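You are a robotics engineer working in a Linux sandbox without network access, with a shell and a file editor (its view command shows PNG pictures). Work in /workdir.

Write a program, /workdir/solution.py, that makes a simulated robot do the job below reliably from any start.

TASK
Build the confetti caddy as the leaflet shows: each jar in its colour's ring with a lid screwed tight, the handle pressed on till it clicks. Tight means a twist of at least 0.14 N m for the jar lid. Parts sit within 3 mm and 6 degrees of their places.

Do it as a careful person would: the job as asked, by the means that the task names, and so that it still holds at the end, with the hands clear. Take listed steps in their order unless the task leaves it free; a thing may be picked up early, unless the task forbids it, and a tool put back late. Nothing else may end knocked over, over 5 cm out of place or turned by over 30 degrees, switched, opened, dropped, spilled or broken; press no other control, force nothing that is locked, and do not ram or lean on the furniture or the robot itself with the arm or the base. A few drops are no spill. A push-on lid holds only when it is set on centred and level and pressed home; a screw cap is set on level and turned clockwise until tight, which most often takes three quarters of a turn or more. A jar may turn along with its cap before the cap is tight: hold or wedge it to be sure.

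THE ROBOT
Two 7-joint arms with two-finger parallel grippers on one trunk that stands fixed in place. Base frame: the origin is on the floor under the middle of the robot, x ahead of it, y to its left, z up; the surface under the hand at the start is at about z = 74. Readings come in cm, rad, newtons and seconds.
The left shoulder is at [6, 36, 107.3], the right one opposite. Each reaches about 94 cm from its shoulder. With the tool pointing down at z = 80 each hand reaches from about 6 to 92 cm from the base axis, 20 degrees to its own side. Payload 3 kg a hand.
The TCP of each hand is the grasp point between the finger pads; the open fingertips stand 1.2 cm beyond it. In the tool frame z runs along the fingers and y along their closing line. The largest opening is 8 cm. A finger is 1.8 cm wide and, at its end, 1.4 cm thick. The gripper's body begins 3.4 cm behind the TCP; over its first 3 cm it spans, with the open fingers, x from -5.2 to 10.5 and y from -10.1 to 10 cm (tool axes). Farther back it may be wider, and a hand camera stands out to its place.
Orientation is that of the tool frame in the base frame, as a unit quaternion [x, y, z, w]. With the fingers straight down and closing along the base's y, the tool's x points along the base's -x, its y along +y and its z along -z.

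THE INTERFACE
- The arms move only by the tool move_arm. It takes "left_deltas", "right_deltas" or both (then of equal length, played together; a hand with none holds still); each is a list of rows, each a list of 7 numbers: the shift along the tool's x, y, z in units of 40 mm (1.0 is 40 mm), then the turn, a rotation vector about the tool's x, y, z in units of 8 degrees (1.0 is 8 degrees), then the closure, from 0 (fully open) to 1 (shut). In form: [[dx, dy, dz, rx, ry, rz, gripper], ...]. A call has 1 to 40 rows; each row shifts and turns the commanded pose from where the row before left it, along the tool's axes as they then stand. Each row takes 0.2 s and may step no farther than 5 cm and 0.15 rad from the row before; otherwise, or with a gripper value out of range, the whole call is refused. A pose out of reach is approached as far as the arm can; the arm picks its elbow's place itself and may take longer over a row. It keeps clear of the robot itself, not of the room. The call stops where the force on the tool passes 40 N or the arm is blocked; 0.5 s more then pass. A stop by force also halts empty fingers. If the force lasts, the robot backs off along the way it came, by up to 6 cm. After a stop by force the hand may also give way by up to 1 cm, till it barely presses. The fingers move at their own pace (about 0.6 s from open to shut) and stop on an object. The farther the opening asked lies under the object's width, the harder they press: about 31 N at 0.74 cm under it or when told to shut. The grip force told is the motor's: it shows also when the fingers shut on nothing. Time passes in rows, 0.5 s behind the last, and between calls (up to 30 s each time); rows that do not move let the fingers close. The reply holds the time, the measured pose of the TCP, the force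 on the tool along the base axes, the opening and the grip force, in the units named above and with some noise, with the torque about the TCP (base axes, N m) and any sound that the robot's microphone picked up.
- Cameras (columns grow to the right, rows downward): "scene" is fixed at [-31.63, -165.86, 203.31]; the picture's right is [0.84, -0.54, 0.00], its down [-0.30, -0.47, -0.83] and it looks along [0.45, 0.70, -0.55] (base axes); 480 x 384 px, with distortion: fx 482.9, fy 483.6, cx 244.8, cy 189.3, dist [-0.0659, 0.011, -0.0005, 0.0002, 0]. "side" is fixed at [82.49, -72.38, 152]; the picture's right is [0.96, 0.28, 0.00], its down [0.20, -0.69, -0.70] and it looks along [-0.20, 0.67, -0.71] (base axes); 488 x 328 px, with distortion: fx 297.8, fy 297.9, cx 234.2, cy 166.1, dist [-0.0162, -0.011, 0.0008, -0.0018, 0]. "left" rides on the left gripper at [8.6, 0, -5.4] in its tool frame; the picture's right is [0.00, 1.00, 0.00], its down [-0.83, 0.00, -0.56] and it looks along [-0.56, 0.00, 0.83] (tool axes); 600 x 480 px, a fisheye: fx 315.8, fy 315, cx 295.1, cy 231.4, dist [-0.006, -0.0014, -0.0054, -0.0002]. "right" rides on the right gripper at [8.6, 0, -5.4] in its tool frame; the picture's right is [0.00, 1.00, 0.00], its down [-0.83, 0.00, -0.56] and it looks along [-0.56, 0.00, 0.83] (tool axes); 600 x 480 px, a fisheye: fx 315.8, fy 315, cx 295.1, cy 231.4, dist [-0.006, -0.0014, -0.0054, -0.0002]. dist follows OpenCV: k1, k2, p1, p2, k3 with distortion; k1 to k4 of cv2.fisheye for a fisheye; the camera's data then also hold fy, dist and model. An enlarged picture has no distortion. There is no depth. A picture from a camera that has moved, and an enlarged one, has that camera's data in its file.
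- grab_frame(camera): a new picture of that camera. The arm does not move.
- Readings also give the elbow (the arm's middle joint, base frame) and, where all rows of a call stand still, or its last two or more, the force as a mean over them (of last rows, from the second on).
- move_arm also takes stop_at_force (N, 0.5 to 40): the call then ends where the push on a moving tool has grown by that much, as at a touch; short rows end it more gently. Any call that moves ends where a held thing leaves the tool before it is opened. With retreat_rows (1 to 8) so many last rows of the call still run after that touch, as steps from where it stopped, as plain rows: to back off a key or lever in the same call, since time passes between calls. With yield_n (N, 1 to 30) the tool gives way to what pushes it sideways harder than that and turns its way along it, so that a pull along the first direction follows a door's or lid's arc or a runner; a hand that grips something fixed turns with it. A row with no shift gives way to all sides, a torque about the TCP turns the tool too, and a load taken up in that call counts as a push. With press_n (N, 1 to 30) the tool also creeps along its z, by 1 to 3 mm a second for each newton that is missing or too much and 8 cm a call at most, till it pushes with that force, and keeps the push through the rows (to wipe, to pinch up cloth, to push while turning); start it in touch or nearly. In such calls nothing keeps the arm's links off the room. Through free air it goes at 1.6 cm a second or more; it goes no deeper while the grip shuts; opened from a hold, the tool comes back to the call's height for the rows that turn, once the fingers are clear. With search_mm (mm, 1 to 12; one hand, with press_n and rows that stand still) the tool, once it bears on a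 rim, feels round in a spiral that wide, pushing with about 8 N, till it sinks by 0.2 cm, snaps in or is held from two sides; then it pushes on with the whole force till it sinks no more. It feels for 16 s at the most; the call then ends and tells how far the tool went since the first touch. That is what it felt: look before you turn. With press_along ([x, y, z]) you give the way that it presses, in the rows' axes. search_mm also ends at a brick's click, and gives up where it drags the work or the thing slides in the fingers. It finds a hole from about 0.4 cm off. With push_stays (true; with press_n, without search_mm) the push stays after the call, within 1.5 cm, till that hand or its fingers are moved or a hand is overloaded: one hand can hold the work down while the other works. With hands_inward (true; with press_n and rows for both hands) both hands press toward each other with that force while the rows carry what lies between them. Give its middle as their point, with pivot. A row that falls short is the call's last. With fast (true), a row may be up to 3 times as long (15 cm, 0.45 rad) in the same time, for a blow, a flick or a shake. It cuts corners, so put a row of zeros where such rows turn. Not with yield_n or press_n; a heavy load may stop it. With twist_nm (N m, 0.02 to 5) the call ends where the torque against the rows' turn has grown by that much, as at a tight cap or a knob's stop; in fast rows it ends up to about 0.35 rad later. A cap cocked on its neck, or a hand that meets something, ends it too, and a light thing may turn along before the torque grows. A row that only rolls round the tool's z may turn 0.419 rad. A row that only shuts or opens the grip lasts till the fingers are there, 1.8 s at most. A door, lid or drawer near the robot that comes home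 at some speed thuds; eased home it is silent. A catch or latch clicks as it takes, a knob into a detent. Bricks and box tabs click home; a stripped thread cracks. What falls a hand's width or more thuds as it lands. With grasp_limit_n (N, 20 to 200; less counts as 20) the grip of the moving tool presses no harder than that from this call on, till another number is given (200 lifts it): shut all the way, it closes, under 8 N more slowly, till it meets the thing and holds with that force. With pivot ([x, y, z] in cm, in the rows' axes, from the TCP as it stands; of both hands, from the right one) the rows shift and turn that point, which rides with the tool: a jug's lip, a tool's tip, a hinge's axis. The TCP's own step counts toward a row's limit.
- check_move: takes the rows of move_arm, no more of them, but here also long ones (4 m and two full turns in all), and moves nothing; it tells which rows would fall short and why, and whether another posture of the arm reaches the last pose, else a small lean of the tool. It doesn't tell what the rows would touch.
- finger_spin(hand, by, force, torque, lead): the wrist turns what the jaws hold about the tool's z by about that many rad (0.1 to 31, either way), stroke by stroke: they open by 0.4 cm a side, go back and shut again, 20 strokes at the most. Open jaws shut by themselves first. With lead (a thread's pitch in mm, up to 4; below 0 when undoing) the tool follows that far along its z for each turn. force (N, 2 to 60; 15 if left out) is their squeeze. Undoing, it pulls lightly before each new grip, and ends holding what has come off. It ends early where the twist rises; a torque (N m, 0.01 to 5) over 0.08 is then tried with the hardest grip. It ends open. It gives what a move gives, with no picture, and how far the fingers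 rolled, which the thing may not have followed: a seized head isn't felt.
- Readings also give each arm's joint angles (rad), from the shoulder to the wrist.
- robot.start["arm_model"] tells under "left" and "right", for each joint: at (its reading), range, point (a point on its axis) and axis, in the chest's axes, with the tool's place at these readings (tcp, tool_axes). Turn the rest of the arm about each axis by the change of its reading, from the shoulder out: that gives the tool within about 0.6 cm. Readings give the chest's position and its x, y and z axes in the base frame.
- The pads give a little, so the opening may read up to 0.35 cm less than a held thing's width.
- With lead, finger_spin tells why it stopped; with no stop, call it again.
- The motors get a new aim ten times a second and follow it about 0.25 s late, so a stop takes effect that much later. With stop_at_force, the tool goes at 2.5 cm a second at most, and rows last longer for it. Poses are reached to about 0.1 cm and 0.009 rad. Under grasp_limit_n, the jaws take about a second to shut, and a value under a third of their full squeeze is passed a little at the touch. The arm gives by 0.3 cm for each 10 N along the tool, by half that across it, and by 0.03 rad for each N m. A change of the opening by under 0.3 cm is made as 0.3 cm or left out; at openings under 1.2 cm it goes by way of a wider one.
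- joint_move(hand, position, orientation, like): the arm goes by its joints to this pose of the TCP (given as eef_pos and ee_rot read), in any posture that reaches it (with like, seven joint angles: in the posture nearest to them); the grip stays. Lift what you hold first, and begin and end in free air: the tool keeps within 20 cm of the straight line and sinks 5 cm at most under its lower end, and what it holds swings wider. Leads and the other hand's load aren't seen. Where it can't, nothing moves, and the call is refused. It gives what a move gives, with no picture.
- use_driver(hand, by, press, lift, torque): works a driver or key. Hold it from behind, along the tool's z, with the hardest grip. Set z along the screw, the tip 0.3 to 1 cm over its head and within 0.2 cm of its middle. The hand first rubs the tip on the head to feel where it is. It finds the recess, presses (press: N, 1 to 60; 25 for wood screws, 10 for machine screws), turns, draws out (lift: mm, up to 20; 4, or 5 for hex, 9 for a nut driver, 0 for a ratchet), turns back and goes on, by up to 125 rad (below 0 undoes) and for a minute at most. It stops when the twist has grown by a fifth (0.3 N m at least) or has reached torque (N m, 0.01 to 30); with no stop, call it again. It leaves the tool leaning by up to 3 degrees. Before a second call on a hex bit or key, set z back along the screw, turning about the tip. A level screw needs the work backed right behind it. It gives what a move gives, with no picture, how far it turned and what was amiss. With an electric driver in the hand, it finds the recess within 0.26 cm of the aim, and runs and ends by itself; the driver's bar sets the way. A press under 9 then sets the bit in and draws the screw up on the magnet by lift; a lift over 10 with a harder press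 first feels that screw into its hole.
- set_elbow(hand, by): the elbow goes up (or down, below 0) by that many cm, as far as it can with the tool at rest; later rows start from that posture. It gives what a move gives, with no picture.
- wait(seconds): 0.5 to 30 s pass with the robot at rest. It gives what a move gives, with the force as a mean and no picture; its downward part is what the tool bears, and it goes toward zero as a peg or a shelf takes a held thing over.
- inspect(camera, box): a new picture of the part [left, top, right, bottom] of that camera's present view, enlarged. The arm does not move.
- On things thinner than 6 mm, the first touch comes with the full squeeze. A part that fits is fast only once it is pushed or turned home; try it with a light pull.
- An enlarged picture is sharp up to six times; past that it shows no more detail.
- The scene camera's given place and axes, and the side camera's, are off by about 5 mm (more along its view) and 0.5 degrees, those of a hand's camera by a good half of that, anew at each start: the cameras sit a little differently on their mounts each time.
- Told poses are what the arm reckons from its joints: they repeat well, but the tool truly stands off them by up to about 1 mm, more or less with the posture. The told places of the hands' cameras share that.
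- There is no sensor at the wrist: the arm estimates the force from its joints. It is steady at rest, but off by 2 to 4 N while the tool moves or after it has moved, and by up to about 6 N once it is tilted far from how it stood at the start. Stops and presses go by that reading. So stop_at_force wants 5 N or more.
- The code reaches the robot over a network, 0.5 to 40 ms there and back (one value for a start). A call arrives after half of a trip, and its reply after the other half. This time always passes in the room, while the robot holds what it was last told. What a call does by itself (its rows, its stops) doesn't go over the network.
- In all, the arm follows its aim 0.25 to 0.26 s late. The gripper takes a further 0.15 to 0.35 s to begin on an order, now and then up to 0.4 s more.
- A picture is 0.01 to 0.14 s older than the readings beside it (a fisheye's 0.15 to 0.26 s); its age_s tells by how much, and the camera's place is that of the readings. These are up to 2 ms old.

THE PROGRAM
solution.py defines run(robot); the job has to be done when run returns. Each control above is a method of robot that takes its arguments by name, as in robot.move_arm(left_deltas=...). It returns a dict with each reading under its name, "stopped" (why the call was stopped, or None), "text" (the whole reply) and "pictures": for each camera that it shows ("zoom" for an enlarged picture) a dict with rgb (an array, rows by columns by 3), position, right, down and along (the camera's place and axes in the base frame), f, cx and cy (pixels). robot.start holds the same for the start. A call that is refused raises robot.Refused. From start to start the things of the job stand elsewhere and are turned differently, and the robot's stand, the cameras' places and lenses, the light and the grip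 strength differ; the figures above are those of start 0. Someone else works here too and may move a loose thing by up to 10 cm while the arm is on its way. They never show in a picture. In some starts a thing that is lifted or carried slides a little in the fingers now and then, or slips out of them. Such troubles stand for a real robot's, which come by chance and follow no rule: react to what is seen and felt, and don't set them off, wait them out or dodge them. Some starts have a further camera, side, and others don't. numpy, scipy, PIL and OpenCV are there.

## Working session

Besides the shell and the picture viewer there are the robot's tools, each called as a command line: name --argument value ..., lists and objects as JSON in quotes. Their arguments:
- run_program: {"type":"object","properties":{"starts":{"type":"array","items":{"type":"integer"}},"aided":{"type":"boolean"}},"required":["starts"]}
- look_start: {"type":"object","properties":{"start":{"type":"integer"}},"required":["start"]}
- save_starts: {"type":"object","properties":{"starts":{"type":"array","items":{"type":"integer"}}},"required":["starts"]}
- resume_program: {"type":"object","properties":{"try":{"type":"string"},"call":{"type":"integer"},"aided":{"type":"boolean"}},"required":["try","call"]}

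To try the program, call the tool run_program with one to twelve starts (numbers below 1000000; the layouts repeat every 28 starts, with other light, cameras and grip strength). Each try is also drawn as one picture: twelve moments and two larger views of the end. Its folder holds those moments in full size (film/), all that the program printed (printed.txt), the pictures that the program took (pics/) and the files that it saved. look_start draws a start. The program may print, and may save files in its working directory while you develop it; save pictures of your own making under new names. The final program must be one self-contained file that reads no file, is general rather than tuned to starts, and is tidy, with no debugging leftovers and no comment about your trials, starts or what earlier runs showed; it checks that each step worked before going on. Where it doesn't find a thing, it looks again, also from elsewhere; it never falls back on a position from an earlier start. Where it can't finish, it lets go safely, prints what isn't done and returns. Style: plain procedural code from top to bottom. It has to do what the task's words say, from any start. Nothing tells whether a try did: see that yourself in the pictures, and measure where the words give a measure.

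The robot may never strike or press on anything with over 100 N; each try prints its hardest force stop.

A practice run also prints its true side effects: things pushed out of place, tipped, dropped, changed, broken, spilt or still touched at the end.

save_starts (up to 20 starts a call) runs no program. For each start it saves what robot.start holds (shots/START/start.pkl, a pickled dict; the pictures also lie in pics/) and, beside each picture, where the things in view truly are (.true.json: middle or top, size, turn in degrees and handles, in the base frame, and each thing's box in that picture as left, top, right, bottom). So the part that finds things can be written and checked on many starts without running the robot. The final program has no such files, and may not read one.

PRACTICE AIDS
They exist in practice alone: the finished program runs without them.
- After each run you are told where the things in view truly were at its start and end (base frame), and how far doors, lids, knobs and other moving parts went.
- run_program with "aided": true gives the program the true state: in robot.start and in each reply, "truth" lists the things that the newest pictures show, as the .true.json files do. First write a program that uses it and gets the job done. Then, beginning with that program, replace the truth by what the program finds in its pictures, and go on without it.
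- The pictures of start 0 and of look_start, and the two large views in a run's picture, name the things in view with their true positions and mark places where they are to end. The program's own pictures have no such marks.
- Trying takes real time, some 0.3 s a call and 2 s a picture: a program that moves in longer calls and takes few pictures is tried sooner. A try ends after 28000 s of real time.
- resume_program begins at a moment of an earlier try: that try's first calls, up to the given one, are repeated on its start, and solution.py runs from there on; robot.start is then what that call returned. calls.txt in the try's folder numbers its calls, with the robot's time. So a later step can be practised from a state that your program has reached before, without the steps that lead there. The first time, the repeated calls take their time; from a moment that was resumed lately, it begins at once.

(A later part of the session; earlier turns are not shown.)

View /workdir/tmp/a.png

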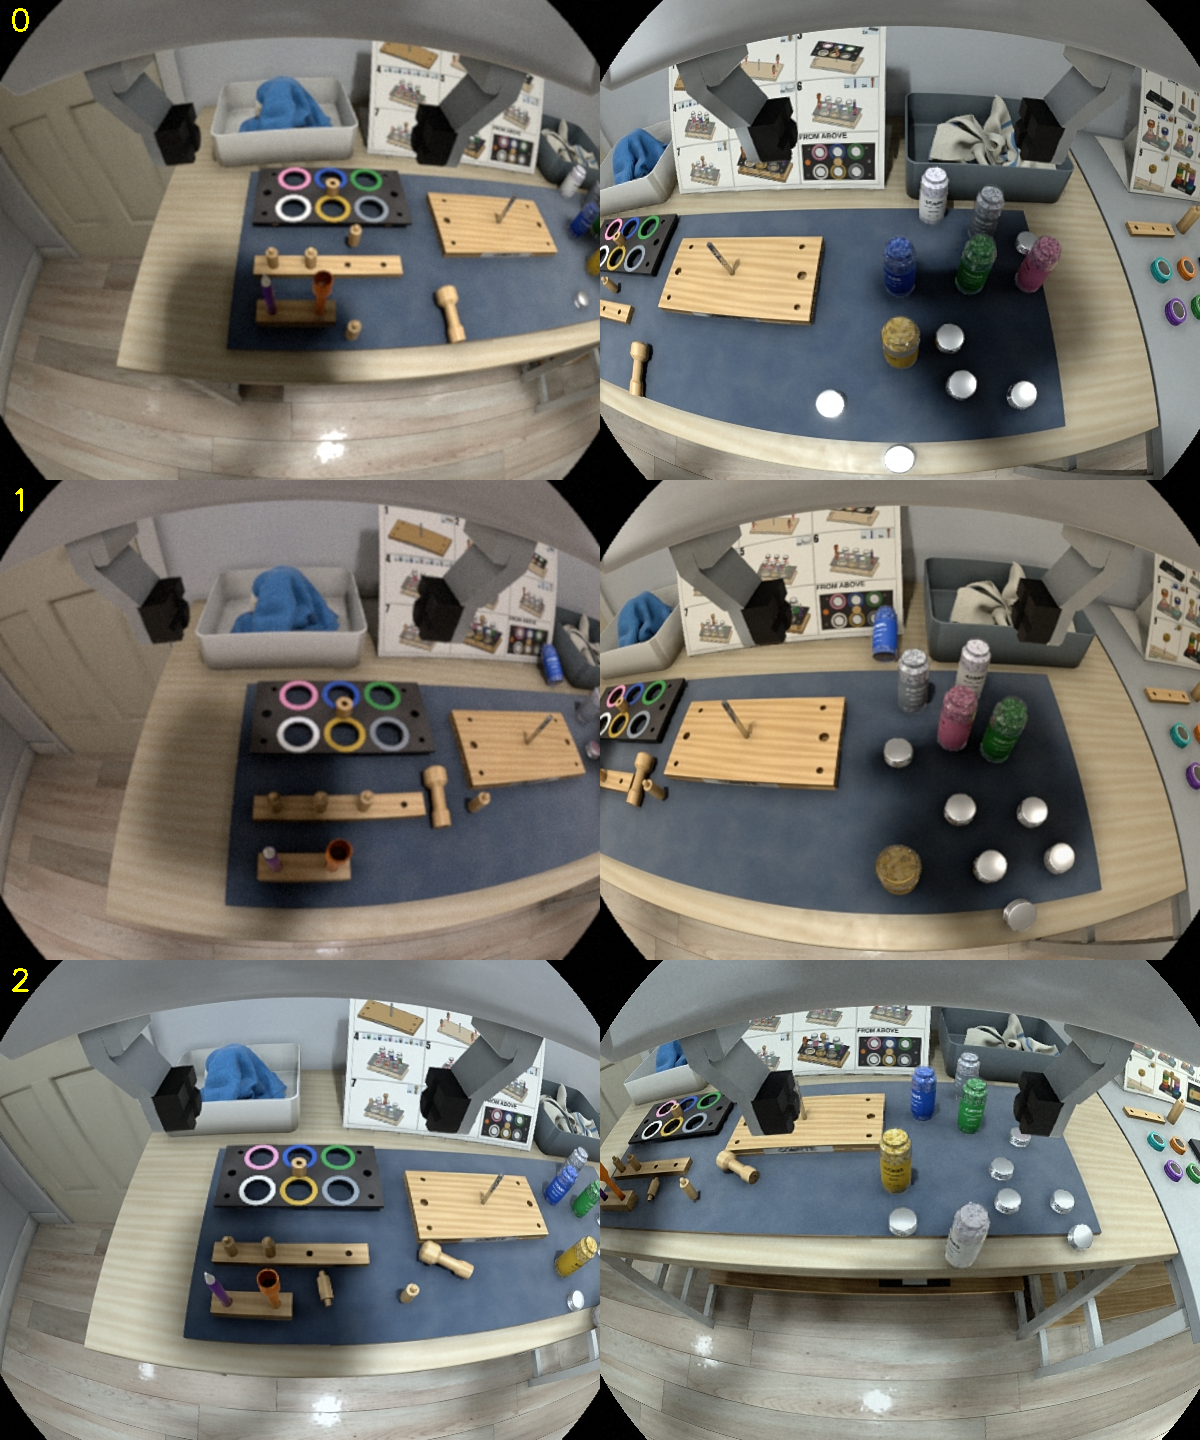

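```bash
cd /workdir; cat > tmp/list.py <<'E'
import json,glob,pickle
for s in range(28):
    th={}
    for f in glob.glob(f'shots/{s}/pics/*.true.json'):
        for t in json.load(open(f))['things']:
            th[(t['name'],tuple(t['centre']))]=t
    st=pickle.load(open(f'shots/{s}/start.pkl','rb'))
    print('== ',s,st['left_eef_pos'],st['right_eef_pos'],list(st['pictures']), st['pictures']['left']['rgb'].shape, st['pictures']['left']['f'],st['pictures']['left']['model'],st['chest position'])
    print('   ','; '.join(f"{k[0].replace(' confetti jar','').replace('wooden ','').replace('jar ','')} {k[1][0]},{k[1][1]},{k[1][2]}"+(f" y{t['yaw']}" if 'jar' not in k[0] else '')+(f" T{t['tilt']}" if t['tilt'] else '') for k,t in sorted(th.items())))
E
python3 tmp/list.py
```

```text
==  0 [51.92, 34.31, 107.89] [63.5, -23.46, 105.64] ['scene', 'right', 'left', 'side'] (480, 600, 3) 315.8 fisheye [0.0, -0.0, 107.3]
    blue 73.7,-22.8,79.2; confetti scoop 58.6,32.5,80.0 y-90.0; gold 64.4,-23.0,79.2; green 74.0,-31.9,79.2; lid 52.0,-22.9,74.7; lid 58.6,-36.9,75.5; lid 60.4,-29.8,75.5; picker pen 58.6,38.5,80.4 y-90.0; pink 74.0,-40.2,79.2; silver 81.9,-34.4,79.2; well plate 79.4,30.0,77.4 y-90.0; white 85.3,-27.4,79.2; pillar 55.7,28.5,77.2 y-165.0; pillar 65.9,33.6,77.5 y-90.0; pillar 65.9,38.8,77.5 y-90.0; pillar 70.0,27.2,77.2 y-11.0
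==  1 [56.57, 30.67, 106.35] [57.37, -24.68, 102.66] ['scene', 'right', 'left', 'side'] (480, 600, 3) 315.8 fisheye [0.01, 0.01, 107.31]
    blue 87.7,-21.8,77.2 T69; confetti scoop 53.6,27.5,80.0 y-90.0; gold 52.9,-24.3,79.2; green 68.1,-36.1,79.2; lid 47.9,-36.7,75.2 T19; lid 53.6,-41.9,75.5; lid 53.6,-33.7,75.5; picker pen 53.6,33.5,80.4 y-90.0; pink 69.8,-30.8,79.2; silver 75.5,-25.9,79.2; well plate 74.4,25.0,77.4 y-90.0; white 77.6,-33.7,79.2; pillar 59.9,8.2,77.2 y-56.0; pillar 60.9,23.4,77.5 y-90.0; pillar 60.9,28.6,77.5 y-90.0; pillar 60.9,33.8,77.5 y-90.0
==  2 [61.02, 28.51, 107.97] [49.09, -15.25, 101.49] ['scene', 'right', 'left', 'side'] (480, 600, 3) 315.8 fisheye [0.0, -0.01, 107.3]
    blue 81.4,-18.2,79.2; confetti scoop 63.6,32.5,80.0 y-90.0; gold 66.8,-14.2,79.2; green 78.5,-25.4,79.2; lid 58.0,-38.3,75.2 T20; lid 63.6,-36.9,75.5; lid 63.6,-28.7,75.5; picker pen 63.6,38.5,80.4 y-90.0; pink 82.1,-39.0,79.2; silver 86.8,-25.8,79.2; well plate 84.4,30.0,77.4 y-90.0; white 56.8,-21.9,78.4; pillar 64.5,16.0,77.2 y31.0; pillar 66.1,26.4,75.6 y-81.0 T90; pillar 70.9,33.6,77.5 y-90.0; pillar 70.9,38.8,77.5 y-90.0
==  3 [50.95, 43.46, 102.41] [52.3, -1.28, 99.46] ['scene', 'right', 'left', 'side'] (480, 600, 3) 315.8 fisheye [-0.0, -0.0, 107.31]
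    blue 81.6,-4.9,77.9 T54; confetti scoop 48.6,42.5,80.0 y-90.0; gold 69.3,-5.7,79.2; green 57.1,-31.3,79.2; lid 44.5,-7.7,75.5; lid 48.6,-18.7,75.5; lid 49.2,-25.0,75.5; picker pen 48.6,48.5,80.4 y-90.0; pink 63.4,-21.2,79.2; silver 72.6,-26.9,79.2; well plate 69.4,40.0,77.4 y-90.0; white 72.6,-18.7,79.2; pillar 46.7,26.8,77.2 y70.0; pillar 52.3,40.0,77.2 y-171.0; pillar 55.9,38.4,77.5 y-90.0; pillar 59.4,38.7,77.2 y-18.0
==  4 [52.24, 21.25, 105.97] [61.72, -17.44, 109.91] ['scene', 'right', 'left', 'side'] (480, 600, 3) 315.8 fisheye [0.0, -0.0, 107.3]
    blue 88.5,-34.5,79.2; confetti scoop 63.6,27.5,80.0 y-90.0; gold 87.6,-27.8,79.2; green 79.4,-33.7,79.2; lid 60.5,-23.4,75.5; lid 64.4,-36.7,75.5; lid 67.9,-44.9,75.5; picker pen 63.6,33.5,80.4 y-90.0; pink 79.9,-39.3,79.2; silver 87.6,-41.9,79.2; well plate 84.4,25.0,77.4 y-90.0; white 56.9,-38.1,78.4; pillar 59.3,12.7,77.2 y155.0; pillar 70.9,23.4,77.5 y-90.0; pillar 70.9,28.6,77.5 y-90.0; pillar 70.9,33.8,77.5 y-90.0
==  5 [60.36, 32.55, 109.7] [62.87, -18.24, 106.46] ['scene', 'right', 'left', 'side'] (480, 600, 3) 315.8 fisheye [-0.01, 0.0, 107.31]
    blue 88.9,-8.5,79.2; confetti scoop 63.6,37.5,80.0 y-90.0; gold 83.6,-15.4,79.2; green 79.4,-25.7,79.2; lid 63.6,-31.9,75.5; lid 63.6,-23.7,75.5; lid 66.0,-8.7,75.5; picker pen 63.6,43.5,80.4 y-90.0; pink 77.1,-35.3,79.2; silver 87.5,-33.2,79.2; well plate 84.4,35.0,77.4 y-90.0; white 88.9,-21.9,79.2; pillar 61.8,-0.6,77.2 y16.0; pillar 67.8,33.4,77.2 y65.0; pillar 70.9,38.6,77.5 y-90.0; pillar 75.3,32.2,77.2 y20.0
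==  6 [50.62, 26.29, 107.56] [58.34, -18.34, 107.72] ['scene', 'right', 'left', 'side'] (480, 600, 3) 315.8 fisheye [0.01, -0.0, 107.3]
    blue 69.7,-17.2,79.2; confetti scoop 53.6,32.5,80.0 y-90.0; gold 80.8,-14.3,79.2; green 73.9,-27.0,79.2; lid 55.0,-18.9,75.5; lid 58.2,-34.8,75.5; lid 73.0,-38.4,75.5; picker pen 53.6,38.5,80.4 y-90.0; pink 66.4,-35.0,79.2; silver 63.6,-16.6,79.2; well plate 74.4,30.0,77.4 y-90.0; white 79.7,-25.8,79.2; pillar 50.0,23.9,77.2 y128.0; pillar 57.4,29.4,77.2 y172.0; pillar 60.9,33.6,77.5 y-90.0; pillar 63.3,28.3,77.2 y-157.0
==  7 [51.98, 33.32, 102.74] [40.73, -4.95, 105.61] ['scene', 'right', 'left', 'side'] (480, 600, 3) 315.8 fisheye [0.0, -0.01, 107.29]
    blue 81.3,-10.7,79.2; confetti scoop 53.6,37.5,80.0 y-90.0; gold 73.5,-13.1,79.2; green 66.4,-25.0,79.2; lid 47.2,-13.3,74.7; lid 53.6,-31.9,75.5; lid 54.5,-26.7,75.5; picker pen 53.6,43.5,80.4 y-90.0; pink 70.4,-34.9,79.2; silver 77.1,-32.8,79.2; well plate 74.4,35.0,77.4 y-90.0; white 61.3,-11.9,79.2; pillar 60.9,33.4,77.5 y-90.0; pillar 60.9,38.6,77.5 y-90.0; pillar 60.9,43.8,77.5 y-90.0; pillar 81.0,19.1,77.2 y134.0
==  8 [57.27, 29.44, 103.65] [64.94, -19.24, 101.83] ['scene', 'right', 'left', 'side'] (480, 600, 3) 315.8 fisheye [-0.01, 0.0, 107.29]
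    blue 82.6,-28.1,79.2; confetti scoop 58.6,27.5,80.0 y-90.0; gold 56.6,-27.8,79.2; green 72.4,-34.5,79.2; lid 59.3,-37.5,75.5; lid 65.7,-36.6,75.5; lid 79.9,-22.3,75.5; picker pen 58.6,33.5,80.4 y-90.0; pink 78.3,-44.0,79.2; silver 55.0,-45.2,79.2; well plate 79.4,25.0,77.4 y-90.0; white 57.9,-19.6,79.2; pillar 65.9,28.6,77.5 y-90.0; pillar 65.9,33.8,77.5 y-90.0; pillar 68.5,23.8,77.2 y-108.0; pillar 69.2,10.2,77.2 y86.0
==  9 [49.22, 32.56, 100.1] [49.65, -17.41, 107.69] ['scene', 'right', 'left', 'side'] (480, 600, 3) 315.8 fisheye [0.01, -0.0, 107.3]
    blue 62.3,-13.7,79.2; confetti scoop 58.6,32.5,80.0 y-90.0; gold 77.0,-15.8,79.2; green 76.5,-26.1,79.2; lid 53.0,-30.3,75.2 T20; lid 58.8,-38.9,75.5; lid 59.3,-24.7,75.5; picker pen 58.6,38.5,80.4 y-90.0; pink 74.3,-33.2,79.2; silver 85.0,-39.3,79.2; well plate 79.4,30.0,77.4 y-90.0; white 82.6,-28.7,79.2; pillar 62.4,23.0,77.2 y163.0; pillar 65.9,28.4,77.5 y-90.0; pillar 65.9,38.8,77.5 y-90.0; pillar 70.4,27.3,77.2 y136.0
==  10 [51.43, 30.23, 100.58] [50.43, -13.83, 106.18] ['scene', 'right', 'left', 'side'] (480, 600, 3) 315.8 fisheye [-0.01, -0.01, 107.3]
    blue 76.2,-21.4,76.5 T81; confetti scoop 43.6,32.5,80.0 y-90.0; gold 46.8,-17.8,79.2; green 66.1,-31.3,79.2; lid 38.2,-22.0,75.3 T21; lid 43.6,-36.9,75.5; lid 53.7,-38.9,75.5; picker pen 43.6,38.5,80.4 y-90.0; pink 55.1,-30.7,79.2; silver 67.6,-36.9,79.2; well plate 64.4,30.0,77.4 y-90.0; white 66.1,-23.2,79.2; pillar 41.1,45.7,76.4 y-79.0; pillar 48.2,27.0,77.2 y-132.0; pillar 50.9,38.8,77.5 y-90.0; pillar 54.7,27.5,77.2 y-113.0
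==  11 [56.6, 21.28, 103.67] [55.76, -27.64, 101.66] ['scene', 'right', 'left', 'side'] (480, 600, 3) 315.8 fisheye [-0.01, 0.01, 107.31]
    blue 70.6,-20.9,79.2; confetti scoop 48.6,27.5,80.0 y-90.0; gold 62.7,-25.2,79.2; green 66.5,-34.8,79.2; lid 48.6,-33.7,75.5; lid 50.7,-41.2,75.5; lid 50.9,-25.5,75.5; picker pen 48.6,33.5,80.4 y-90.0; pink 63.0,-46.4,79.2; silver 41.8,-36.3,78.4; well plate 69.4,25.0,77.4 y-90.0; white 74.3,-34.3,79.2; pillar 48.1,-6.6,77.2 y81.0; pillar 52.1,25.8,76.2 y-97.0 T62; pillar 55.9,33.8,77.5 y-90.0; pillar 59.1,25.4,77.2 y-119.0
==  12 [48.52, 21.21, 99.0] [60.89, -20.21, 102.07] ['scene', 'right', 'left', 'side'] (480, 600, 3) 315.8 fisheye [0.01, -0.02, 107.31]
    blue 77.3,-21.4,79.2; confetti scoop 53.6,27.5,80.0 y-90.0; gold 54.6,-20.0,79.2; green 69.3,-31.8,79.2; lid 47.8,-36.7,75.2 T18; lid 54.3,-40.0,75.5; lid 62.0,-34.8,75.5; picker pen 53.6,33.5,80.4 y-90.0; pink 68.4,-41.9,79.2; silver 77.6,-41.9,79.2; well plate 74.4,25.0,77.4 y-90.0; white 79.3,-33.1,79.2; pillar 58.5,22.3,77.2 y108.0; pillar 60.9,28.6,77.5 y-90.0; pillar 60.9,33.8,77.5 y-90.0; pillar 84.8,-6.4,74.8 y-82.0 T90
==  13 [43.45, 41.12, 107.41] [69.01, -11.16, 109.1] ['scene', 'right', 'left', 'side'] (480, 600, 3) 315.8 fisheye [0.0, -0.0, 107.3]
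    blue 75.8,-5.1,79.2; confetti scoop 48.6,42.5,80.0 y-90.0; gold 74.3,-12.1,79.2; green 67.1,-18.7,79.2; lid 46.9,-8.3,75.5; lid 48.6,-18.7,75.5; lid 61.3,-19.8,75.5; picker pen 48.6,48.5,80.4 y-90.0; pink 64.4,-26.9,79.2; silver 72.6,-26.9,79.2; well plate 69.4,40.0,77.4 y-90.0; white 53.9,-12.8,79.2; pillar 46.6,18.7,77.2 y-58.0; pillar 55.9,38.4,77.5 y-90.0; pillar 55.9,43.6,77.5 y-90.0; pillar 55.9,48.8,77.5 y-90.0
==  14 [51.52, 24.82, 106.92] [59.21, -15.58, 103.98] ['scene', 'right', 'left', 'side'] (480, 600, 3) 315.8 fisheye [0.01, 0.01, 107.31]
    blue 72.6,-25.5,79.2; confetti scoop 48.6,27.5,80.0 y-90.0; gold 64.5,-22.9,79.2; green 62.1,-35.5,79.2; lid 45.7,-24.4,75.5; lid 48.6,-44.7,75.5; lid 50.8,-31.7,75.5; picker pen 48.6,33.5,80.4 y-90.0; pink 64.4,-41.9,79.2; silver 72.6,-41.9,79.2; well plate 69.4,25.0,77.4 y-90.0; white 72.6,-33.7,79.2; pillar 55.9,28.6,77.5 y-90.0; pillar 55.9,33.8,77.5 y-90.0; pillar 59.6,25.5,77.2 y68.0; pillar 74.2,1.2,77.2 y91.0
==  15 [42.92, 32.39, 107.16] [67.91, -16.27, 99.54] ['scene', 'right', 'left', 'side'] (480, 600, 3) 315.8 fisheye [0.0, -0.01, 107.29]
    blue 57.1,-9.5,79.2; confetti scoop 53.6,37.5,80.0 y-90.0; gold 81.0,-13.0,79.2; green 67.0,-21.2,79.2; lid 48.2,-23.5,75.3 T22; lid 53.6,-31.9,75.5; lid 54.7,-22.8,75.5; picker pen 53.6,43.5,80.4 y-90.0; pink 69.0,-28.1,79.2; silver 77.6,-31.9,79.2; well plate 74.4,35.0,77.4 y-90.0; white 73.1,-13.2,79.2; pillar 57.3,32.4,77.2 y65.0; pillar 60.9,38.6,77.5 y-90.0; pillar 60.9,43.8,77.5 y-90.0; pillar 81.0,19.2,77.2 y-148.0
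==  16 [63.72, 20.79, 109.69] [55.28, -22.54, 100.72] ['scene', 'right', 'left', 'side'] (480, 600, 3) 315.8 fisheye [-0.02, -0.01, 107.3]
    blue 75.7,-24.8,79.2; confetti scoop 48.6,22.5,80.0 y-90.0; gold 68.9,-26.0,79.2; green 61.5,-41.0,79.2; lid 40.4,-24.3,74.7; lid 48.6,-38.7,75.5; lid 50.7,-48.3,75.5; picker pen 48.6,28.5,80.4 y-90.0; pink 65.3,-48.5,79.2; silver 46.5,-32.0,79.2; well plate 69.4,20.0,77.4 y-90.0; white 71.6,-46.6,79.2; pillar 50.3,13.8,77.2 y176.0; pillar 52.8,18.8,77.2 y110.0; pillar 55.9,28.8,77.5 y-90.0; pillar 60.3,17.6,77.2 y75.0
==  17 [53.61, 23.37, 102.38] [57.0, -12.82, 106.13] ['scene', 'right', 'left', 'side'] (480, 600, 3) 315.8 fisheye [0.01, -0.01, 107.29]
    blue 51.6,-26.1,78.4; confetti scoop 58.6,32.5,80.0 y-90.0; gold 79.9,-17.7,79.2; green 74.4,-28.7,79.2; lid 58.6,-36.9,75.5; lid 58.6,-28.7,75.5; lid 65.5,-16.0,75.5; picker pen 58.6,38.5,80.4 y-90.0; pink 75.1,-34.7,79.2; silver 83.9,-39.3,79.2; well plate 79.4,30.0,77.4 y-90.0; white 85.4,-30.6,79.2; pillar 55.6,28.4,77.2 y106.0; pillar 62.3,27.2,77.2 y82.0; pillar 65.9,28.4,77.5 y-90.0; pillar 65.9,38.8,77.5 y-90.0
==  18 [52.82, 31.63, 102.69] [60.39, -17.3, 105.71] ['scene', 'right', 'left', 'side'] (480, 600, 3) 315.8 fisheye [0.01, -0.01, 107.29]
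    blue 53.4,-17.7,79.2; confetti scoop 53.6,32.5,80.0 y-90.0; gold 69.4,-20.5,79.2; green 70.8,-26.2,79.2; lid 47.0,-30.7,74.7; lid 55.1,-36.9,75.5; lid 61.7,-34.3,75.5; picker pen 53.6,38.5,80.4 y-90.0; pink 70.1,-40.8,79.2; silver 78.3,-38.5,79.2; well plate 74.4,30.0,77.4 y-90.0; white 59.8,-17.3,79.2; pillar 47.8,27.8,76.4 y-111.0; pillar 60.9,28.4,77.5 y-90.0; pillar 60.9,33.6,77.5 y-90.0; pillar 65.0,26.8,77.2 y177.0
==  19 [54.09, 33.36, 100.59] [62.01, -22.63, 105.63] ['scene', 'right', 'left', 'side'] (480, 600, 3) 315.8 fisheye [-0.01, -0.0, 107.29]
    blue 84.4,-21.6,79.2; confetti scoop 58.6,32.5,80.0 y-90.0; gold 75.1,-22.1,79.2; green 72.9,-28.8,79.2; lid 53.0,-38.7,75.2 T20; lid 58.6,-28.7,75.5; lid 59.5,-34.8,75.5; picker pen 58.6,38.5,80.4 y-90.0; pink 74.1,-39.5,79.2; silver 83.6,-13.9,79.2; well plate 79.4,30.0,77.4 y-90.0; white 83.8,-34.9,79.2; pillar 57.4,-5.1,77.2 y51.0; pillar 62.3,30.2,77.2 y-134.0; pillar 65.9,33.6,77.5 y-90.0; pillar 65.9,38.8,77.5 y-90.0
==  20 [42.29, 33.96, 106.34] [42.68, -56.47, 108.68] ['scene', 'right', 'left', 'side'] (480, 600, 3) 315.8 fisheye [-0.01, -0.01, 107.3]
    blue 70.9,-7.4,79.2; confetti scoop 63.6,42.5,80.0 y-90.0; gold 90.3,-4.2,79.2; green 80.8,-21.4,79.2; lid 63.6,-18.7,75.5; lid 66.0,-30.6,75.5; lid 78.5,-8.1,75.5; picker pen 63.6,48.5,80.4 y-90.0; pink 81.6,-31.5,79.2; silver 90.4,-24.7,79.2; well plate 84.4,40.0,77.4 y-90.0; white 89.6,-12.9,79.2; pillar 57.8,46.7,76.4 y-62.0; pillar 70.9,43.6,77.5 y-90.0; pillar 70.9,48.8,77.5 y-90.0; pillar 75.8,36.9,77.2 y168.0
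==  21 [50.84, 38.94, 102.07] [48.34, -4.34, 102.27] ['scene', 'right', 'left', 'side'] (480, 600, 3) 315.8 fisheye [-0.01, 0.01, 107.29]
    blue 74.8,-4.5,79.2; confetti scoop 48.6,42.5,80.0 y-90.0; gold 46.6,-13.3,79.2; green 64.1,-15.9,79.2; lid 43.0,-6.9,75.2 T20; lid 48.6,-18.7,75.5; lid 50.5,-30.9,75.5; picker pen 48.6,48.5,80.4 y-90.0; pink 64.0,-31.2,79.2; silver 71.5,-24.5,79.2; well plate 69.4,40.0,77.4 y-90.0; white 70.9,-12.3,79.2; pillar 47.0,35.2,77.2 y-149.0; pillar 52.0,37.7,77.2 y-1.0; pillar 55.9,38.4,77.5 y-90.0; pillar 60.4,39.3,77.2 y19.0
==  22 [54.21, 38.2, 109.31] [64.35, -24.02, 104.73] ['scene', 'right', 'left', 'side'] (480, 600, 3) 315.8 fisheye [-0.02, 0.0, 107.3]
    blue 76.3,-17.3,79.2; confetti scoop 48.6,32.5,80.0 y-90.0; gold 65.4,-17.2,79.2; green 66.8,-25.0,79.2; lid 42.1,-14.3,74.7; lid 48.6,-36.9,75.5; lid 51.8,-30.7,75.5; picker pen 48.6,38.5,80.4 y-90.0; pink 64.4,-36.9,79.2; silver 72.6,-36.9,79.2; well plate 69.4,30.0,77.4 y-90.0; white 74.2,-28.2,79.2; pillar 41.4,42.2,74.8 y77.0 T90; pillar 51.4,28.7,77.2 y117.0; pillar 55.9,28.4,77.5 y-90.0; pillar 55.9,33.6,77.5 y-90.0
==  23 [61.23, 29.3, 108.82] [47.13, -23.48, 102.19] ['scene', 'right', 'left', 'side'] (480, 600, 3) 315.8 fisheye [0.01, -0.02, 107.3]
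    blue 40.3,-27.1,79.2; confetti scoop 43.6,22.5,80.0 y-90.0; gold 59.4,-30.5,79.2; green 57.4,-36.7,79.2; lid 43.6,-46.9,75.5; lid 43.6,-38.7,75.5; lid 50.3,-26.1,75.5; picker pen 43.6,28.5,80.4 y-90.0; pink 63.7,-43.5,79.2; silver 68.5,-50.5,79.2; well plate 64.4,20.0,77.4 y-90.0; white 69.4,-40.8,79.2; pillar 39.1,31.5,77.2 y-88.0; pillar 50.9,18.4,77.5 y-90.0; pillar 50.9,23.6,77.5 y-90.0; pillar 50.9,28.8,77.5 y-90.0
==  24 [42.96, 34.71, 105.99] [61.19, -13.57, 105.05] ['scene', 'right', 'left', 'side'] (480, 600, 3) 315.8 fisheye [0.01, 0.0, 107.29]
    blue 81.2,-15.1,76.3 T83; confetti scoop 48.6,37.5,80.0 y-90.0; gold 68.1,-15.5,79.2; green 65.9,-25.5,79.2; lid 41.8,-25.9,74.7; lid 49.2,-34.6,75.5; lid 50.2,-24.6,75.5; picker pen 48.6,43.5,80.4 y-90.0; pink 67.0,-31.5,79.2; silver 72.6,-31.9,79.2; well plate 69.4,35.0,77.4 y-90.0; white 72.6,-23.7,79.2; pillar 51.1,33.2,75.6 y-95.0 T90; pillar 52.6,27.6,77.2 y-162.0; pillar 55.9,43.8,77.5 y-90.0; pillar 59.1,34.2,77.2 y-150.0
==  25 [54.93, 34.27, 100.39] [63.03, -12.74, 105.03] ['scene', 'right', 'left', 'side'] (480, 600, 3) 315.8 fisheye [0.0, -0.0, 107.29]
    blue 74.6,-19.5,79.2; confetti scoop 48.6,32.5,80.0 y-90.0; gold 58.8,-21.9,79.2; green 64.4,-28.7,79.2; lid 42.8,-40.4,75.2 T18; lid 48.6,-36.9,75.5; lid 48.6,-28.7,75.5; picker pen 48.6,38.5,80.4 y-90.0; pink 65.9,-40.9,79.2; silver 72.4,-38.6,79.2; well plate 69.4,30.0,77.4 y-90.0; white 72.2,-30.4,79.2; pillar 52.9,27.2,77.2 y-89.0; pillar 55.9,38.8,77.5 y-90.0; pillar 59.4,22.2,77.2 y116.0; pillar 60.8,30.6,75.6 y-91.0 T90
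==  26 [51.2, 35.66, 99.73] [64.42, -2.16, 108.73] ['scene', 'right', 'left', 'side'] (480, 600, 3) 315.8 fisheye [0.0, 0.0, 107.31]
    blue 79.7,-4.7,79.2; confetti scoop 53.6,42.5,80.0 y-90.0; gold 52.9,-14.6,79.2; green 68.7,-16.5,79.2; lid 46.9,-10.1,74.7; lid 54.7,-23.3,75.5; lid 61.3,-14.5,75.5; picker pen 53.6,48.5,80.4 y-90.0; pink 68.0,-29.9,79.2; silver 77.6,-26.9,79.2; well plate 74.4,40.0,77.4 y-90.0; white 77.6,-18.7,79.2; pillar 48.0,16.9,76.4 y-31.0; pillar 56.2,38.3,75.6 y89.0 T90; pillar 60.9,48.8,77.5 y-90.0; pillar 65.2,40.6,77.2 y-37.0
==  27 [55.27, 34.62, 105.69] [62.45, -14.01, 109.65] ['scene', 'right', 'left', 'side'] (480, 600, 3) 315.8 fisheye [0.0, 0.0, 107.28]
    blue 52.0,-29.4,78.4; confetti scoop 58.6,37.5,80.0 y-90.0; gold 66.1,-14.9,79.2; green 72.1,-28.8,79.2; lid 54.3,-11.6,75.5; lid 58.6,-31.9,75.5; lid 58.6,-23.7,75.5; picker pen 58.6,43.5,80.4 y-90.0; pink 75.2,-35.2,79.2; silver 59.2,-17.9,79.2; well plate 79.4,35.0,77.4 y-90.0; white 84.8,-17.8,79.2; pillar 52.8,16.3,76.4 y-78.0; pillar 60.8,34.5,75.6 y-90.0 T90; pillar 65.9,43.8,77.5 y-90.0; pillar 70.8,35.0,77.2 y180.0
```

```bash
cd /workdir; cat > solution.py <<'E'
import numpy as np
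from scipy.spatial.transform import Rotation as Rot
def run(robot):
    r=robot.start
    # look at the leaflet with the right hand tilted forward
    R=Rot.from_euler('y',-25,degrees=True)*Rot.from_quat([0,1,0,0])
    r=robot.joint_move(hand='right',position=[72,-2,112],orientation=R.as_quat().tolist())
    print(r['text'])
    r=robot.grab_frame(camera='right')
    r=robot.joint_move(hand='right',position=[85,-2,118],orientation=Rot.from_quat([0,1,0,0]).as_quat().tolist())
    r=robot.grab_frame(camera='right')
    print(r['text'])
    R=Rot.from_euler('y',-40,degrees=True)*Rot.from_quat([0,1,0,0])
    r=robot.joint_move(hand='right',position=[75,-2,112],orientation=R.as_quat().tolist())
    r=robot.grab_frame(camera='right')
    print(r['text'])
    print(r.get('truth'))
E
```

```text
(no output)
```

run_program --starts '[0]' --aided true

```text
start 0: the program crashed; ended at 1 s after 3 calls; force stops 0; side effects: none; picture: runs/003_start0/film.png
truly, at the start (base frame, cm): wooden pillar middle [65.9, 38.8, 77.5], turned -90.0 degrees; wooden pillar middle [65.9, 33.6, 77.5], turned -90.0 degrees; wooden pillar middle [70.0, 27.2, 77.2], turned -11.0 degrees; wooden pillar middle [55.7, 28.5, 77.2], turned -165.0 degrees; well plate middle [79.4, 30.0, 77.4], turned -90.0 degrees; white confetti jar middle [85.3, -27.4, 79.2], turned 1.0 degrees; gold confetti jar middle [64.4, -23.0, 79.2], turned 134.0 degrees; silver confetti jar middle [81.9, -34.4, 79.2], turned 155.0 degrees; pink confetti jar middle [74.0, -40.2, 79.2], turned 82.0 degrees; blue confetti jar middle [73.7, -22.8, 79.2], turned -34.0 degrees; green confetti jar middle [74.0, -31.9, 79.2], turned -22.0 degrees; confetti scoop middle [58.6, 32.5, 80.0], turned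 -90.0 degrees; picker pen middle [58.6, 38.5, 80.4], turned -90.0 degrees; jar lid middle [52.0, -22.9, 74.7], turned -107.0 degrees; jar lid middle [60.4, -29.8, 75.5], turned -172.0 degrees; jar lid middle [58.6, -36.9, 75.5], turned 90.0 degrees
truly, at the end (base frame, cm): wooden pillar middle [65.9, 38.8, 77.5], turned -90.0 degrees; wooden pillar middle [65.9, 33.6, 77.5], turned -90.0 degrees; wooden pillar middle [70.0, 27.2, 77.2], turned -11.0 degrees; wooden pillar middle [55.7, 28.5, 77.2], turned -165.0 degrees; well plate middle [79.4, 30.0, 77.4], turned -90.0 degrees; white confetti jar middle [85.3, -27.4, 79.2], turned 1.0 degrees; gold confetti jar middle [64.4, -23.0, 79.2], turned 134.0 degrees; silver confetti jar middle [81.9, -34.4, 79.2], turned 155.0 degrees; pink confetti jar middle [74.0, -40.2, 79.2], turned 82.0 degrees; blue confetti jar middle [73.7, -22.8, 79.2], turned -34.0 degrees; green confetti jar middle [74.0, -31.9, 79.2], turned -22.0 degrees; confetti scoop middle [58.6, 32.5, 80.0], turned -90.0 degrees; picker pen middle [58.6, 38.5, 80.4], turned -90.0 degrees; jar lid middle [52.0, -22.9, 74.7], turned -107.0 degrees; jar lid middle [60.4, -29.8, 75.5], turned -172.0 degrees; jar lid middle [58.6, -36.9, 75.5], turned 90.0 degrees
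time: 1.4
left_eef_pos: [51.92, 34.33, 107.88]
left_ee_rot: [0.0, 1.0, 0.0, 0.0]
left_ft_force: [-1.4, 1.1, -1.2]
left_wrist_torque: [-0.18, -0.24, 0.01]
left_gripper_width: 8.0
left_grasp_force: 0.0
left_joint angles: [0.019, -0.269, 0.017, 2.346, 0.005, 1.065, 0.033]
left_elbow: [5.5, 35.9, 139.99]
right_eef_pos: [72.01, -1.95, 111.96]
right_ee_rot: [0.0, 0.977, -0.002, 0.214]
right_ft_force: [-0.8, -1.7, -0.1]
right_wrist_torque: [0.29, -0.1, 0.04]
right_gripper_width: 8.0
right_grasp_force: 0.0
right_joint angles: [0.49, 0.391, 0.026, 1.532, -0.293, 0.86, 0.665]
right_elbow: [23.21, -26.52, 133.41]
chest position: [0.01, 0.01, 107.3]
chest axes: [[1.0, 0.0001, -0.0001], [-0.0001, 1.0, -0.0001], [0.0001, 0.0001, 1.0]]
Traceback (most recent call last):
  File "solution.py", line 10, in run
    r=robot.joint_move(hand='right',position=[85,-2,118],orientation=Rot.from_quat([0,1,0,0]).as_quat().tolist())
Refused: it found no way there; nothing moved
```

```bash
cd /workdir; ls -R runs/003_start0 | head -40; cat runs/003_start0/calls.txt; python3 -c "
import cv2,glob
f=sorted(glob.glob('runs/003_start0/pics/*right.png'))[-1]
im=cv2.rotate(cv2.imread(f),cv2.ROTATE_180)
cv2.imwrite('tmp/a.png',cv2.resize(im,None,fx=2,fy=2,interpolation=cv2.INTER_CUBIC))"
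```

```text
runs/003_start0:
calls.txt
film
film.png
pics
printed.txt
solution.py

runs/003_start0/film:
00_0s.png
01_0s.png
02_0s.png
03_0s.png
04_0s.png
05_0s.png
06_1s.png
07_1s.png
08_1s.png
09_1s.png
10_1s.png
11_1s.png

runs/003_start0/pics:
000_left.json
000_left.png
000_right.json
000_right.png
000_scene.json
000_scene.png
000_side.json
000_side.png
002_right.json
002_right.png
1 1.4 s joint_move
2 1.4 s grab_frame
```

View /workdir/tmp/a.png

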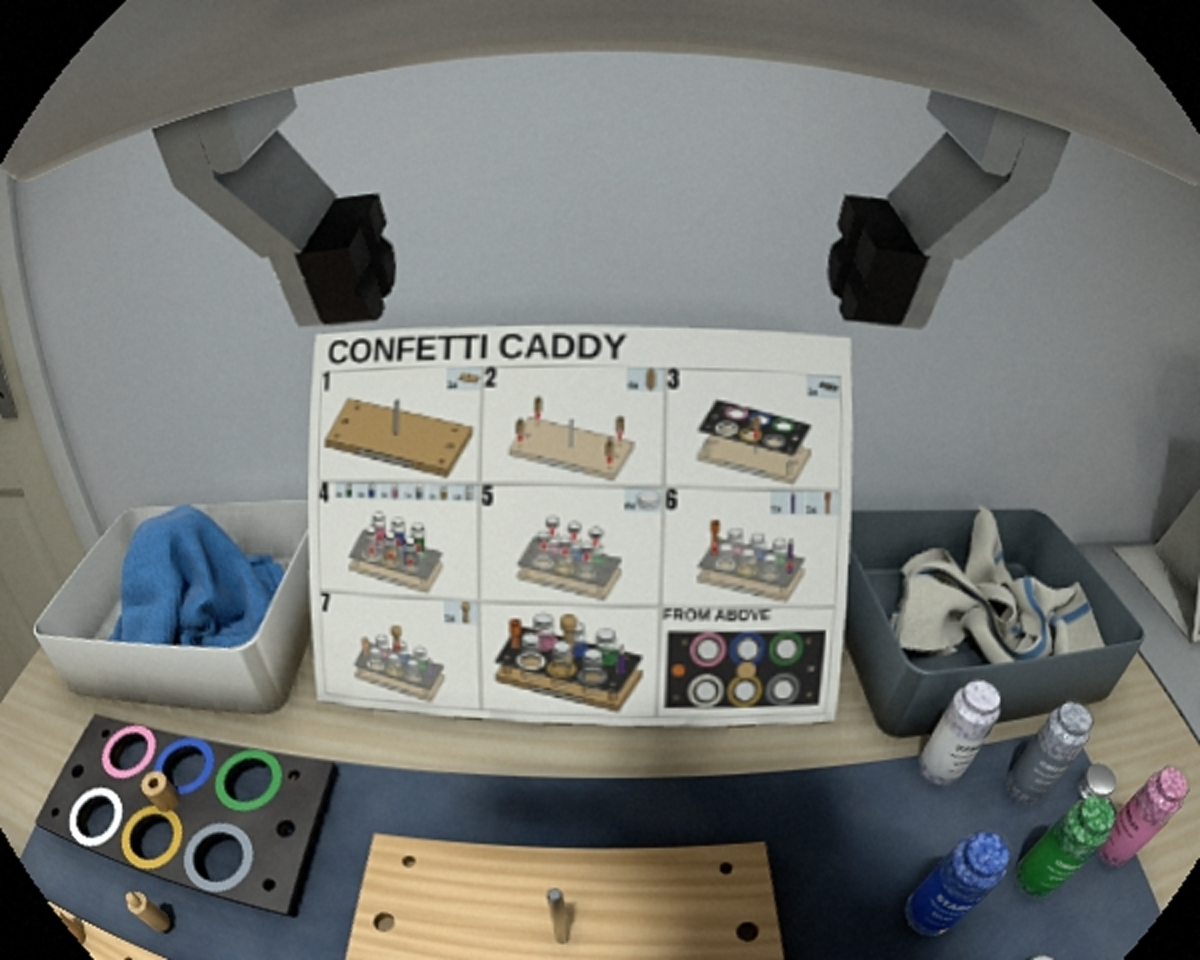

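View /workdir/runs/003_start0/film.png

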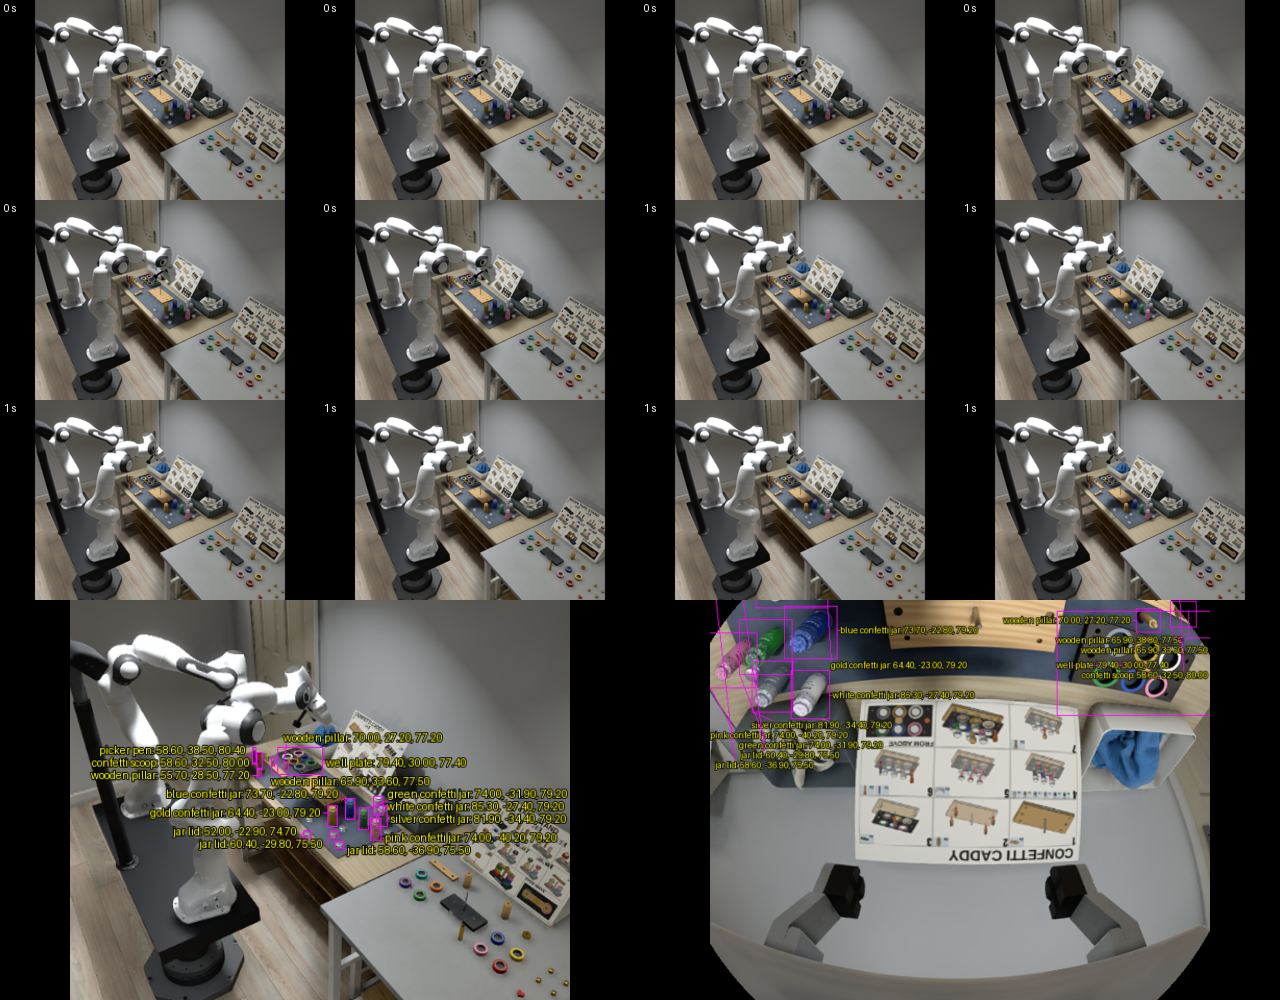

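```bash
cd /workdir; cat > solution.py <<'E'
import numpy as np, json
from scipy.spatial.transform import Rotation as Rot
def show(r):
    for t in r.get('truth') or []:
        print('   ',t)
def run(robot):
    r=robot.start
    print(type(r['truth']))
    R=Rot.from_euler('y',-25,degrees=True)*Rot.from_quat([0,1,0,0])
    r=robot.joint_move(hand='right',position=[72,-2,112],orientation=R.as_quat().tolist())
    # cells in rotated 1200x960 image
    for j in range(3):
        for i in range(3):
            x0,x1=305+178*i,305+178*(i+1)+10
            y0,y1=362+119*j,362+119*(j+1)+6
            box=[600-x1//2,480-y1//2,600-x0//2,480-y0//2]
            r=robot.inspect(camera='right',box=box)
    print(r['text'])
    print({k:(v if k!='rgb' else v.shape) for k,v in r['pictures']['zoom'].items()})
    r=robot.joint_move(hand='right',position=[62,-2,100],orientation=[0,1,0,0])
    r=robot.grab_frame(camera='right')
    show(r)
    r=robot.inspect(camera='right',box=[150,100,450,340])
    print({k:(v if k!='rgb' else v.shape) for k,v in r['pictures']['zoom'].items()})
    show(r)
    r=robot.inspect(camera='right',box=[380,20,500,140])
    show(r)
E
```

```text
(no output)
```

run_program --starts '[0]' --aided true

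```text
start 0: the program ran to its end; ended at 3 s after 14 calls; force stops 0; side effects: none; picture: runs/004_start0/film.png
truly, at the start (base frame, cm): wooden pillar middle [65.9, 38.8, 77.5], turned -90.0 degrees; wooden pillar middle [65.9, 33.6, 77.5], turned -90.0 degrees; wooden pillar middle [70.0, 27.2, 77.2], turned -11.0 degrees; wooden pillar middle [55.7, 28.5, 77.2], turned -165.0 degrees; well plate middle [79.4, 30.0, 77.4], turned -90.0 degrees; white confetti jar middle [85.3, -27.4, 79.2], turned 1.0 degrees; gold confetti jar middle [64.4, -23.0, 79.2], turned 134.0 degrees; silver confetti jar middle [81.9, -34.4, 79.2], turned 155.0 degrees; pink confetti jar middle [74.0, -40.2, 79.2], turned 82.0 degrees; blue confetti jar middle [73.7, -22.8, 79.2], turned -34.0 degrees; green confetti jar middle [74.0, -31.9, 79.2], turned -22.0 degrees; confetti scoop middle [58.6, 32.5, 80.0], turned -90.0 degrees; picker pen middle [58.6, 38.5, 80.4], turned -90.0 degrees; jar lid middle [52.0, -22.9, 74.7], turned -107.0 degrees; jar lid middle [60.4, -29.8, 75.5], turned -172.0 degrees; jar lid middle [58.6, -36.9, 75.5], turned 90.0 degrees
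truly, at the end (base frame, cm): wooden pillar middle [65.9, 38.8, 77.5], turned -90.0 degrees; wooden pillar middle [65.9, 33.6, 77.5], turned -90.0 degrees; wooden pillar middle [70.0, 27.2, 77.2], turned -11.0 degrees; wooden pillar middle [55.7, 28.5, 77.2], turned -165.0 degrees; well plate middle [79.4, 30.0, 77.4], turned -90.0 degrees; white confetti jar middle [85.3, -27.4, 79.2], turned 1.0 degrees; gold confetti jar middle [64.4, -23.0, 79.2], turned 134.0 degrees; silver confetti jar middle [81.9, -34.4, 79.2], turned 155.0 degrees; pink confetti jar middle [74.0, -40.2, 79.2], turned 82.0 degrees; blue confetti jar middle [73.7, -22.8, 79.2], turned -34.0 degrees; green confetti jar middle [74.0, -31.9, 79.2], turned -22.0 degrees; confetti scoop middle [58.6, 32.5, 80.0], turned -90.0 degrees; picker pen middle [58.6, 38.5, 80.4], turned -90.0 degrees; jar lid middle [52.0, -22.9, 74.7], turned -107.0 degrees; jar lid middle [60.4, -29.8, 75.5], turned -172.0 degrees; jar lid middle [58.6, -36.9, 75.5], turned 90.0 degrees
, 75.4]}
    {'name': 'jar lid', 'centre': [60.4, -29.8, 75.5], 'size': [3.4, 3.4, 1.4], 'yaw': -172.0, 'tilt': 0, 'foot_top_z': [74.8, 76.2]}
    {'name': 'jar lid', 'centre': [58.6, -36.9, 75.5], 'size': [3.4, 3.4, 1.4], 'yaw': 90.0, 'tilt': 0, 'foot_top_z': [74.8, 76.2]}
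    {'name': 'wooden pillar', 'centre': [65.9, 38.8, 77.5], 'size': [1.6, 1.6, 4.8], 'yaw': -90.0, 'tilt': 0, 'foot_top_z': [75.1, 79.9]}
    {'name': 'wooden pillar', 'centre': [65.9, 33.6, 77.5], 'size': [1.6, 1.6, 4.8], 'yaw': -90.0, 'tilt': 0, 'foot_top_z': [75.1, 79.9]}
    {'name': 'wooden pillar', 'centre': [70.0, 27.2, 77.2], 'size': [1.6, 1.6, 4.8], 'yaw': -11.0, 'tilt': 0, 'foot_top_z': [74.8, 79.6]}
    {'name': 'wooden pillar', 'centre': [55.7, 28.5, 77.2], 'size': [1.6, 1.6, 4.8], 'yaw': -165.0, 'tilt': 0, 'foot_top_z': [74.8, 79.6]}
    {'name': 'well plate', 'centre': [79.4, 30.0, 77.4], 'size': [25.0, 12.5, 2.8], 'yaw': -90.0, 'tilt': 0, 'foot_top_z': [76.0, 78.8]}
    {'name': 'white confetti jar', 'centre': [85.3, -27.4, 79.2], 'size': [3.8, 3.8, 8.8], 'yaw': 1.0, 'tilt': 0, 'foot_top_z': [74.8, 83.6]}
    {'name': 'gold confetti jar', 'centre': [64.4, -23.0, 79.2], 'size': [3.8, 3.8, 8.8], 'yaw': 134.0, 'tilt': 0, 'foot_top_z': [74.8, 83.6]}
    {'name': 'silver confetti jar', 'centre': [81.9, -34.4, 79.2], 'size': [3.8, 3.8, 8.8], 'yaw': 155.0, 'tilt': 0, 'foot_top_z': [74.8, 83.6]}
    {'name': 'pink confetti jar', 'centre': [74.0, -40.2, 79.2], 'size': [3.8, 3.8, 8.8], 'yaw': 82.0, 'tilt': 0, 'foot_top_z': [74.8, 83.6]}
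    {'name': 'blue confetti jar', 'centre': [73.7, -22.8, 79.2], 'size': [3.8, 3.8, 8.8], 'yaw': -34.0, 'tilt': 0, 'foot_top_z': [74.8, 83.6]}
    {'name': 'green confetti jar', 'centre': [74.0, -31.9, 79.2], 'size': [3.8, 3.8, 8.8], 'yaw': -22.0, 'tilt': 0, 'foot_top_z': [74.8, 83.6]}
    {'name': 'confetti scoop', 'centre': [58.6, 32.5, 80.0], 'size': [2.1, 2.1, 10.4], 'yaw': -90.0, 'tilt': 0, 'foot_top_z': [74.8, 85.2]}
    {'name': 'picker pen', 'centre': [58.6, 38.5, 80.4], 'size': [1.2, 1.2, 11.2], 'yaw': -90.0, 'tilt': 0, 'foot_top_z': [74.8, 86.0]}
    {'name': 'jar lid', 'centre': [52.0, -22.9, 74.7], 'size': [3.4, 3.4, 1.4], 'yaw': -107.0, 'tilt': 0, 'foot_top_z': [74.0, 75.4]}
    {'name': 'jar lid', 'centre': [60.4, -29.8, 75.5], 'size': [3.4, 3.4, 1.4], 'yaw': -172.0, 'tilt': 0, 'foot_top_z': [74.8, 76.2]}
    {'name': 'jar lid', 'centre': [58.6, -36.9, 75.5], 'size': [3.4, 3.4, 1.4], 'yaw': 90.0, 'tilt': 0, 'foot_top_z': [74.8, 76.2]}
```

```bash
cd /workdir; ls runs/004_start0/pics; grep -v "^    {" runs/004_start0/printed.txt | cut -c1-600; python3 -c "
import cv2,glob,numpy as np
fs=sorted(glob.glob('runs/004_start0/pics/*zoom.png'))
ims=[cv2.rotate(cv2.imread(f),cv2.ROTATE_180) for f in fs[:9]]
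print([i.shape for i in ims])
ims=[cv2.resize(i,(560,380),interpolation=cv2.INTER_CUBIC) for i in ims]
cv2.imwrite('tmp/a.png',np.vstack([np.hstack(ims[3*j:3*j+3]) for j in range(3)]))"
```

```text
000_left.json
000_left.png
000_right.json
000_right.png
000_scene.json
000_scene.png
000_side.json
000_side.png
002_zoom.json
002_zoom.png
003_zoom.json
003_zoom.png
004_zoom.json
004_zoom.png
005_zoom.json
005_zoom.png
006_zoom.json
006_zoom.png
007_zoom.json
007_zoom.png
008_zoom.json
008_zoom.png
009_zoom.json
009_zoom.png
010_zoom.json
010_zoom.png
012_right.json
012_right.png
013_zoom.json
013_zoom.png
014_zoom.json
014_zoom.png
<class 'list'>
5.66 times; it has an f, cx and cy of its own
{'position': array([ 61.99,  -2.02, 113.19]), 'right': array([-0.0043,  1.    , -0.0026]), 'down': array([0.5112, 0.0044, 0.8594]), 'along': array([ 0.8594,  0.0023, -0.5112]), 'f': 1785.9, 'cx': 743.4, 'cy': 802.1, 'age_s': 0.184, 'rgb': (600, 600, 3)}
{'position': array([ 53.52,  -2.05, 105.27]), 'right': array([3.3e-03, 1.0e+00, 4.0e-04]), 'down': array([ 0.8255, -0.003 ,  0.5645]), 'along': array([ 0.5645, -0.0016, -0.8255]), 'f': 542.8, 'cx': 288.2, 'cy': 325.2, 'age_s': 0.173, 'rgb': (600, 600, 3)}
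[(600, 600, 3), (600, 600, 3), (600, 600, 3), (600, 600, 3), (600, 600, 3), (600, 600, 3), (600, 600, 3), (600, 600, 3), (600, 600, 3)]
```

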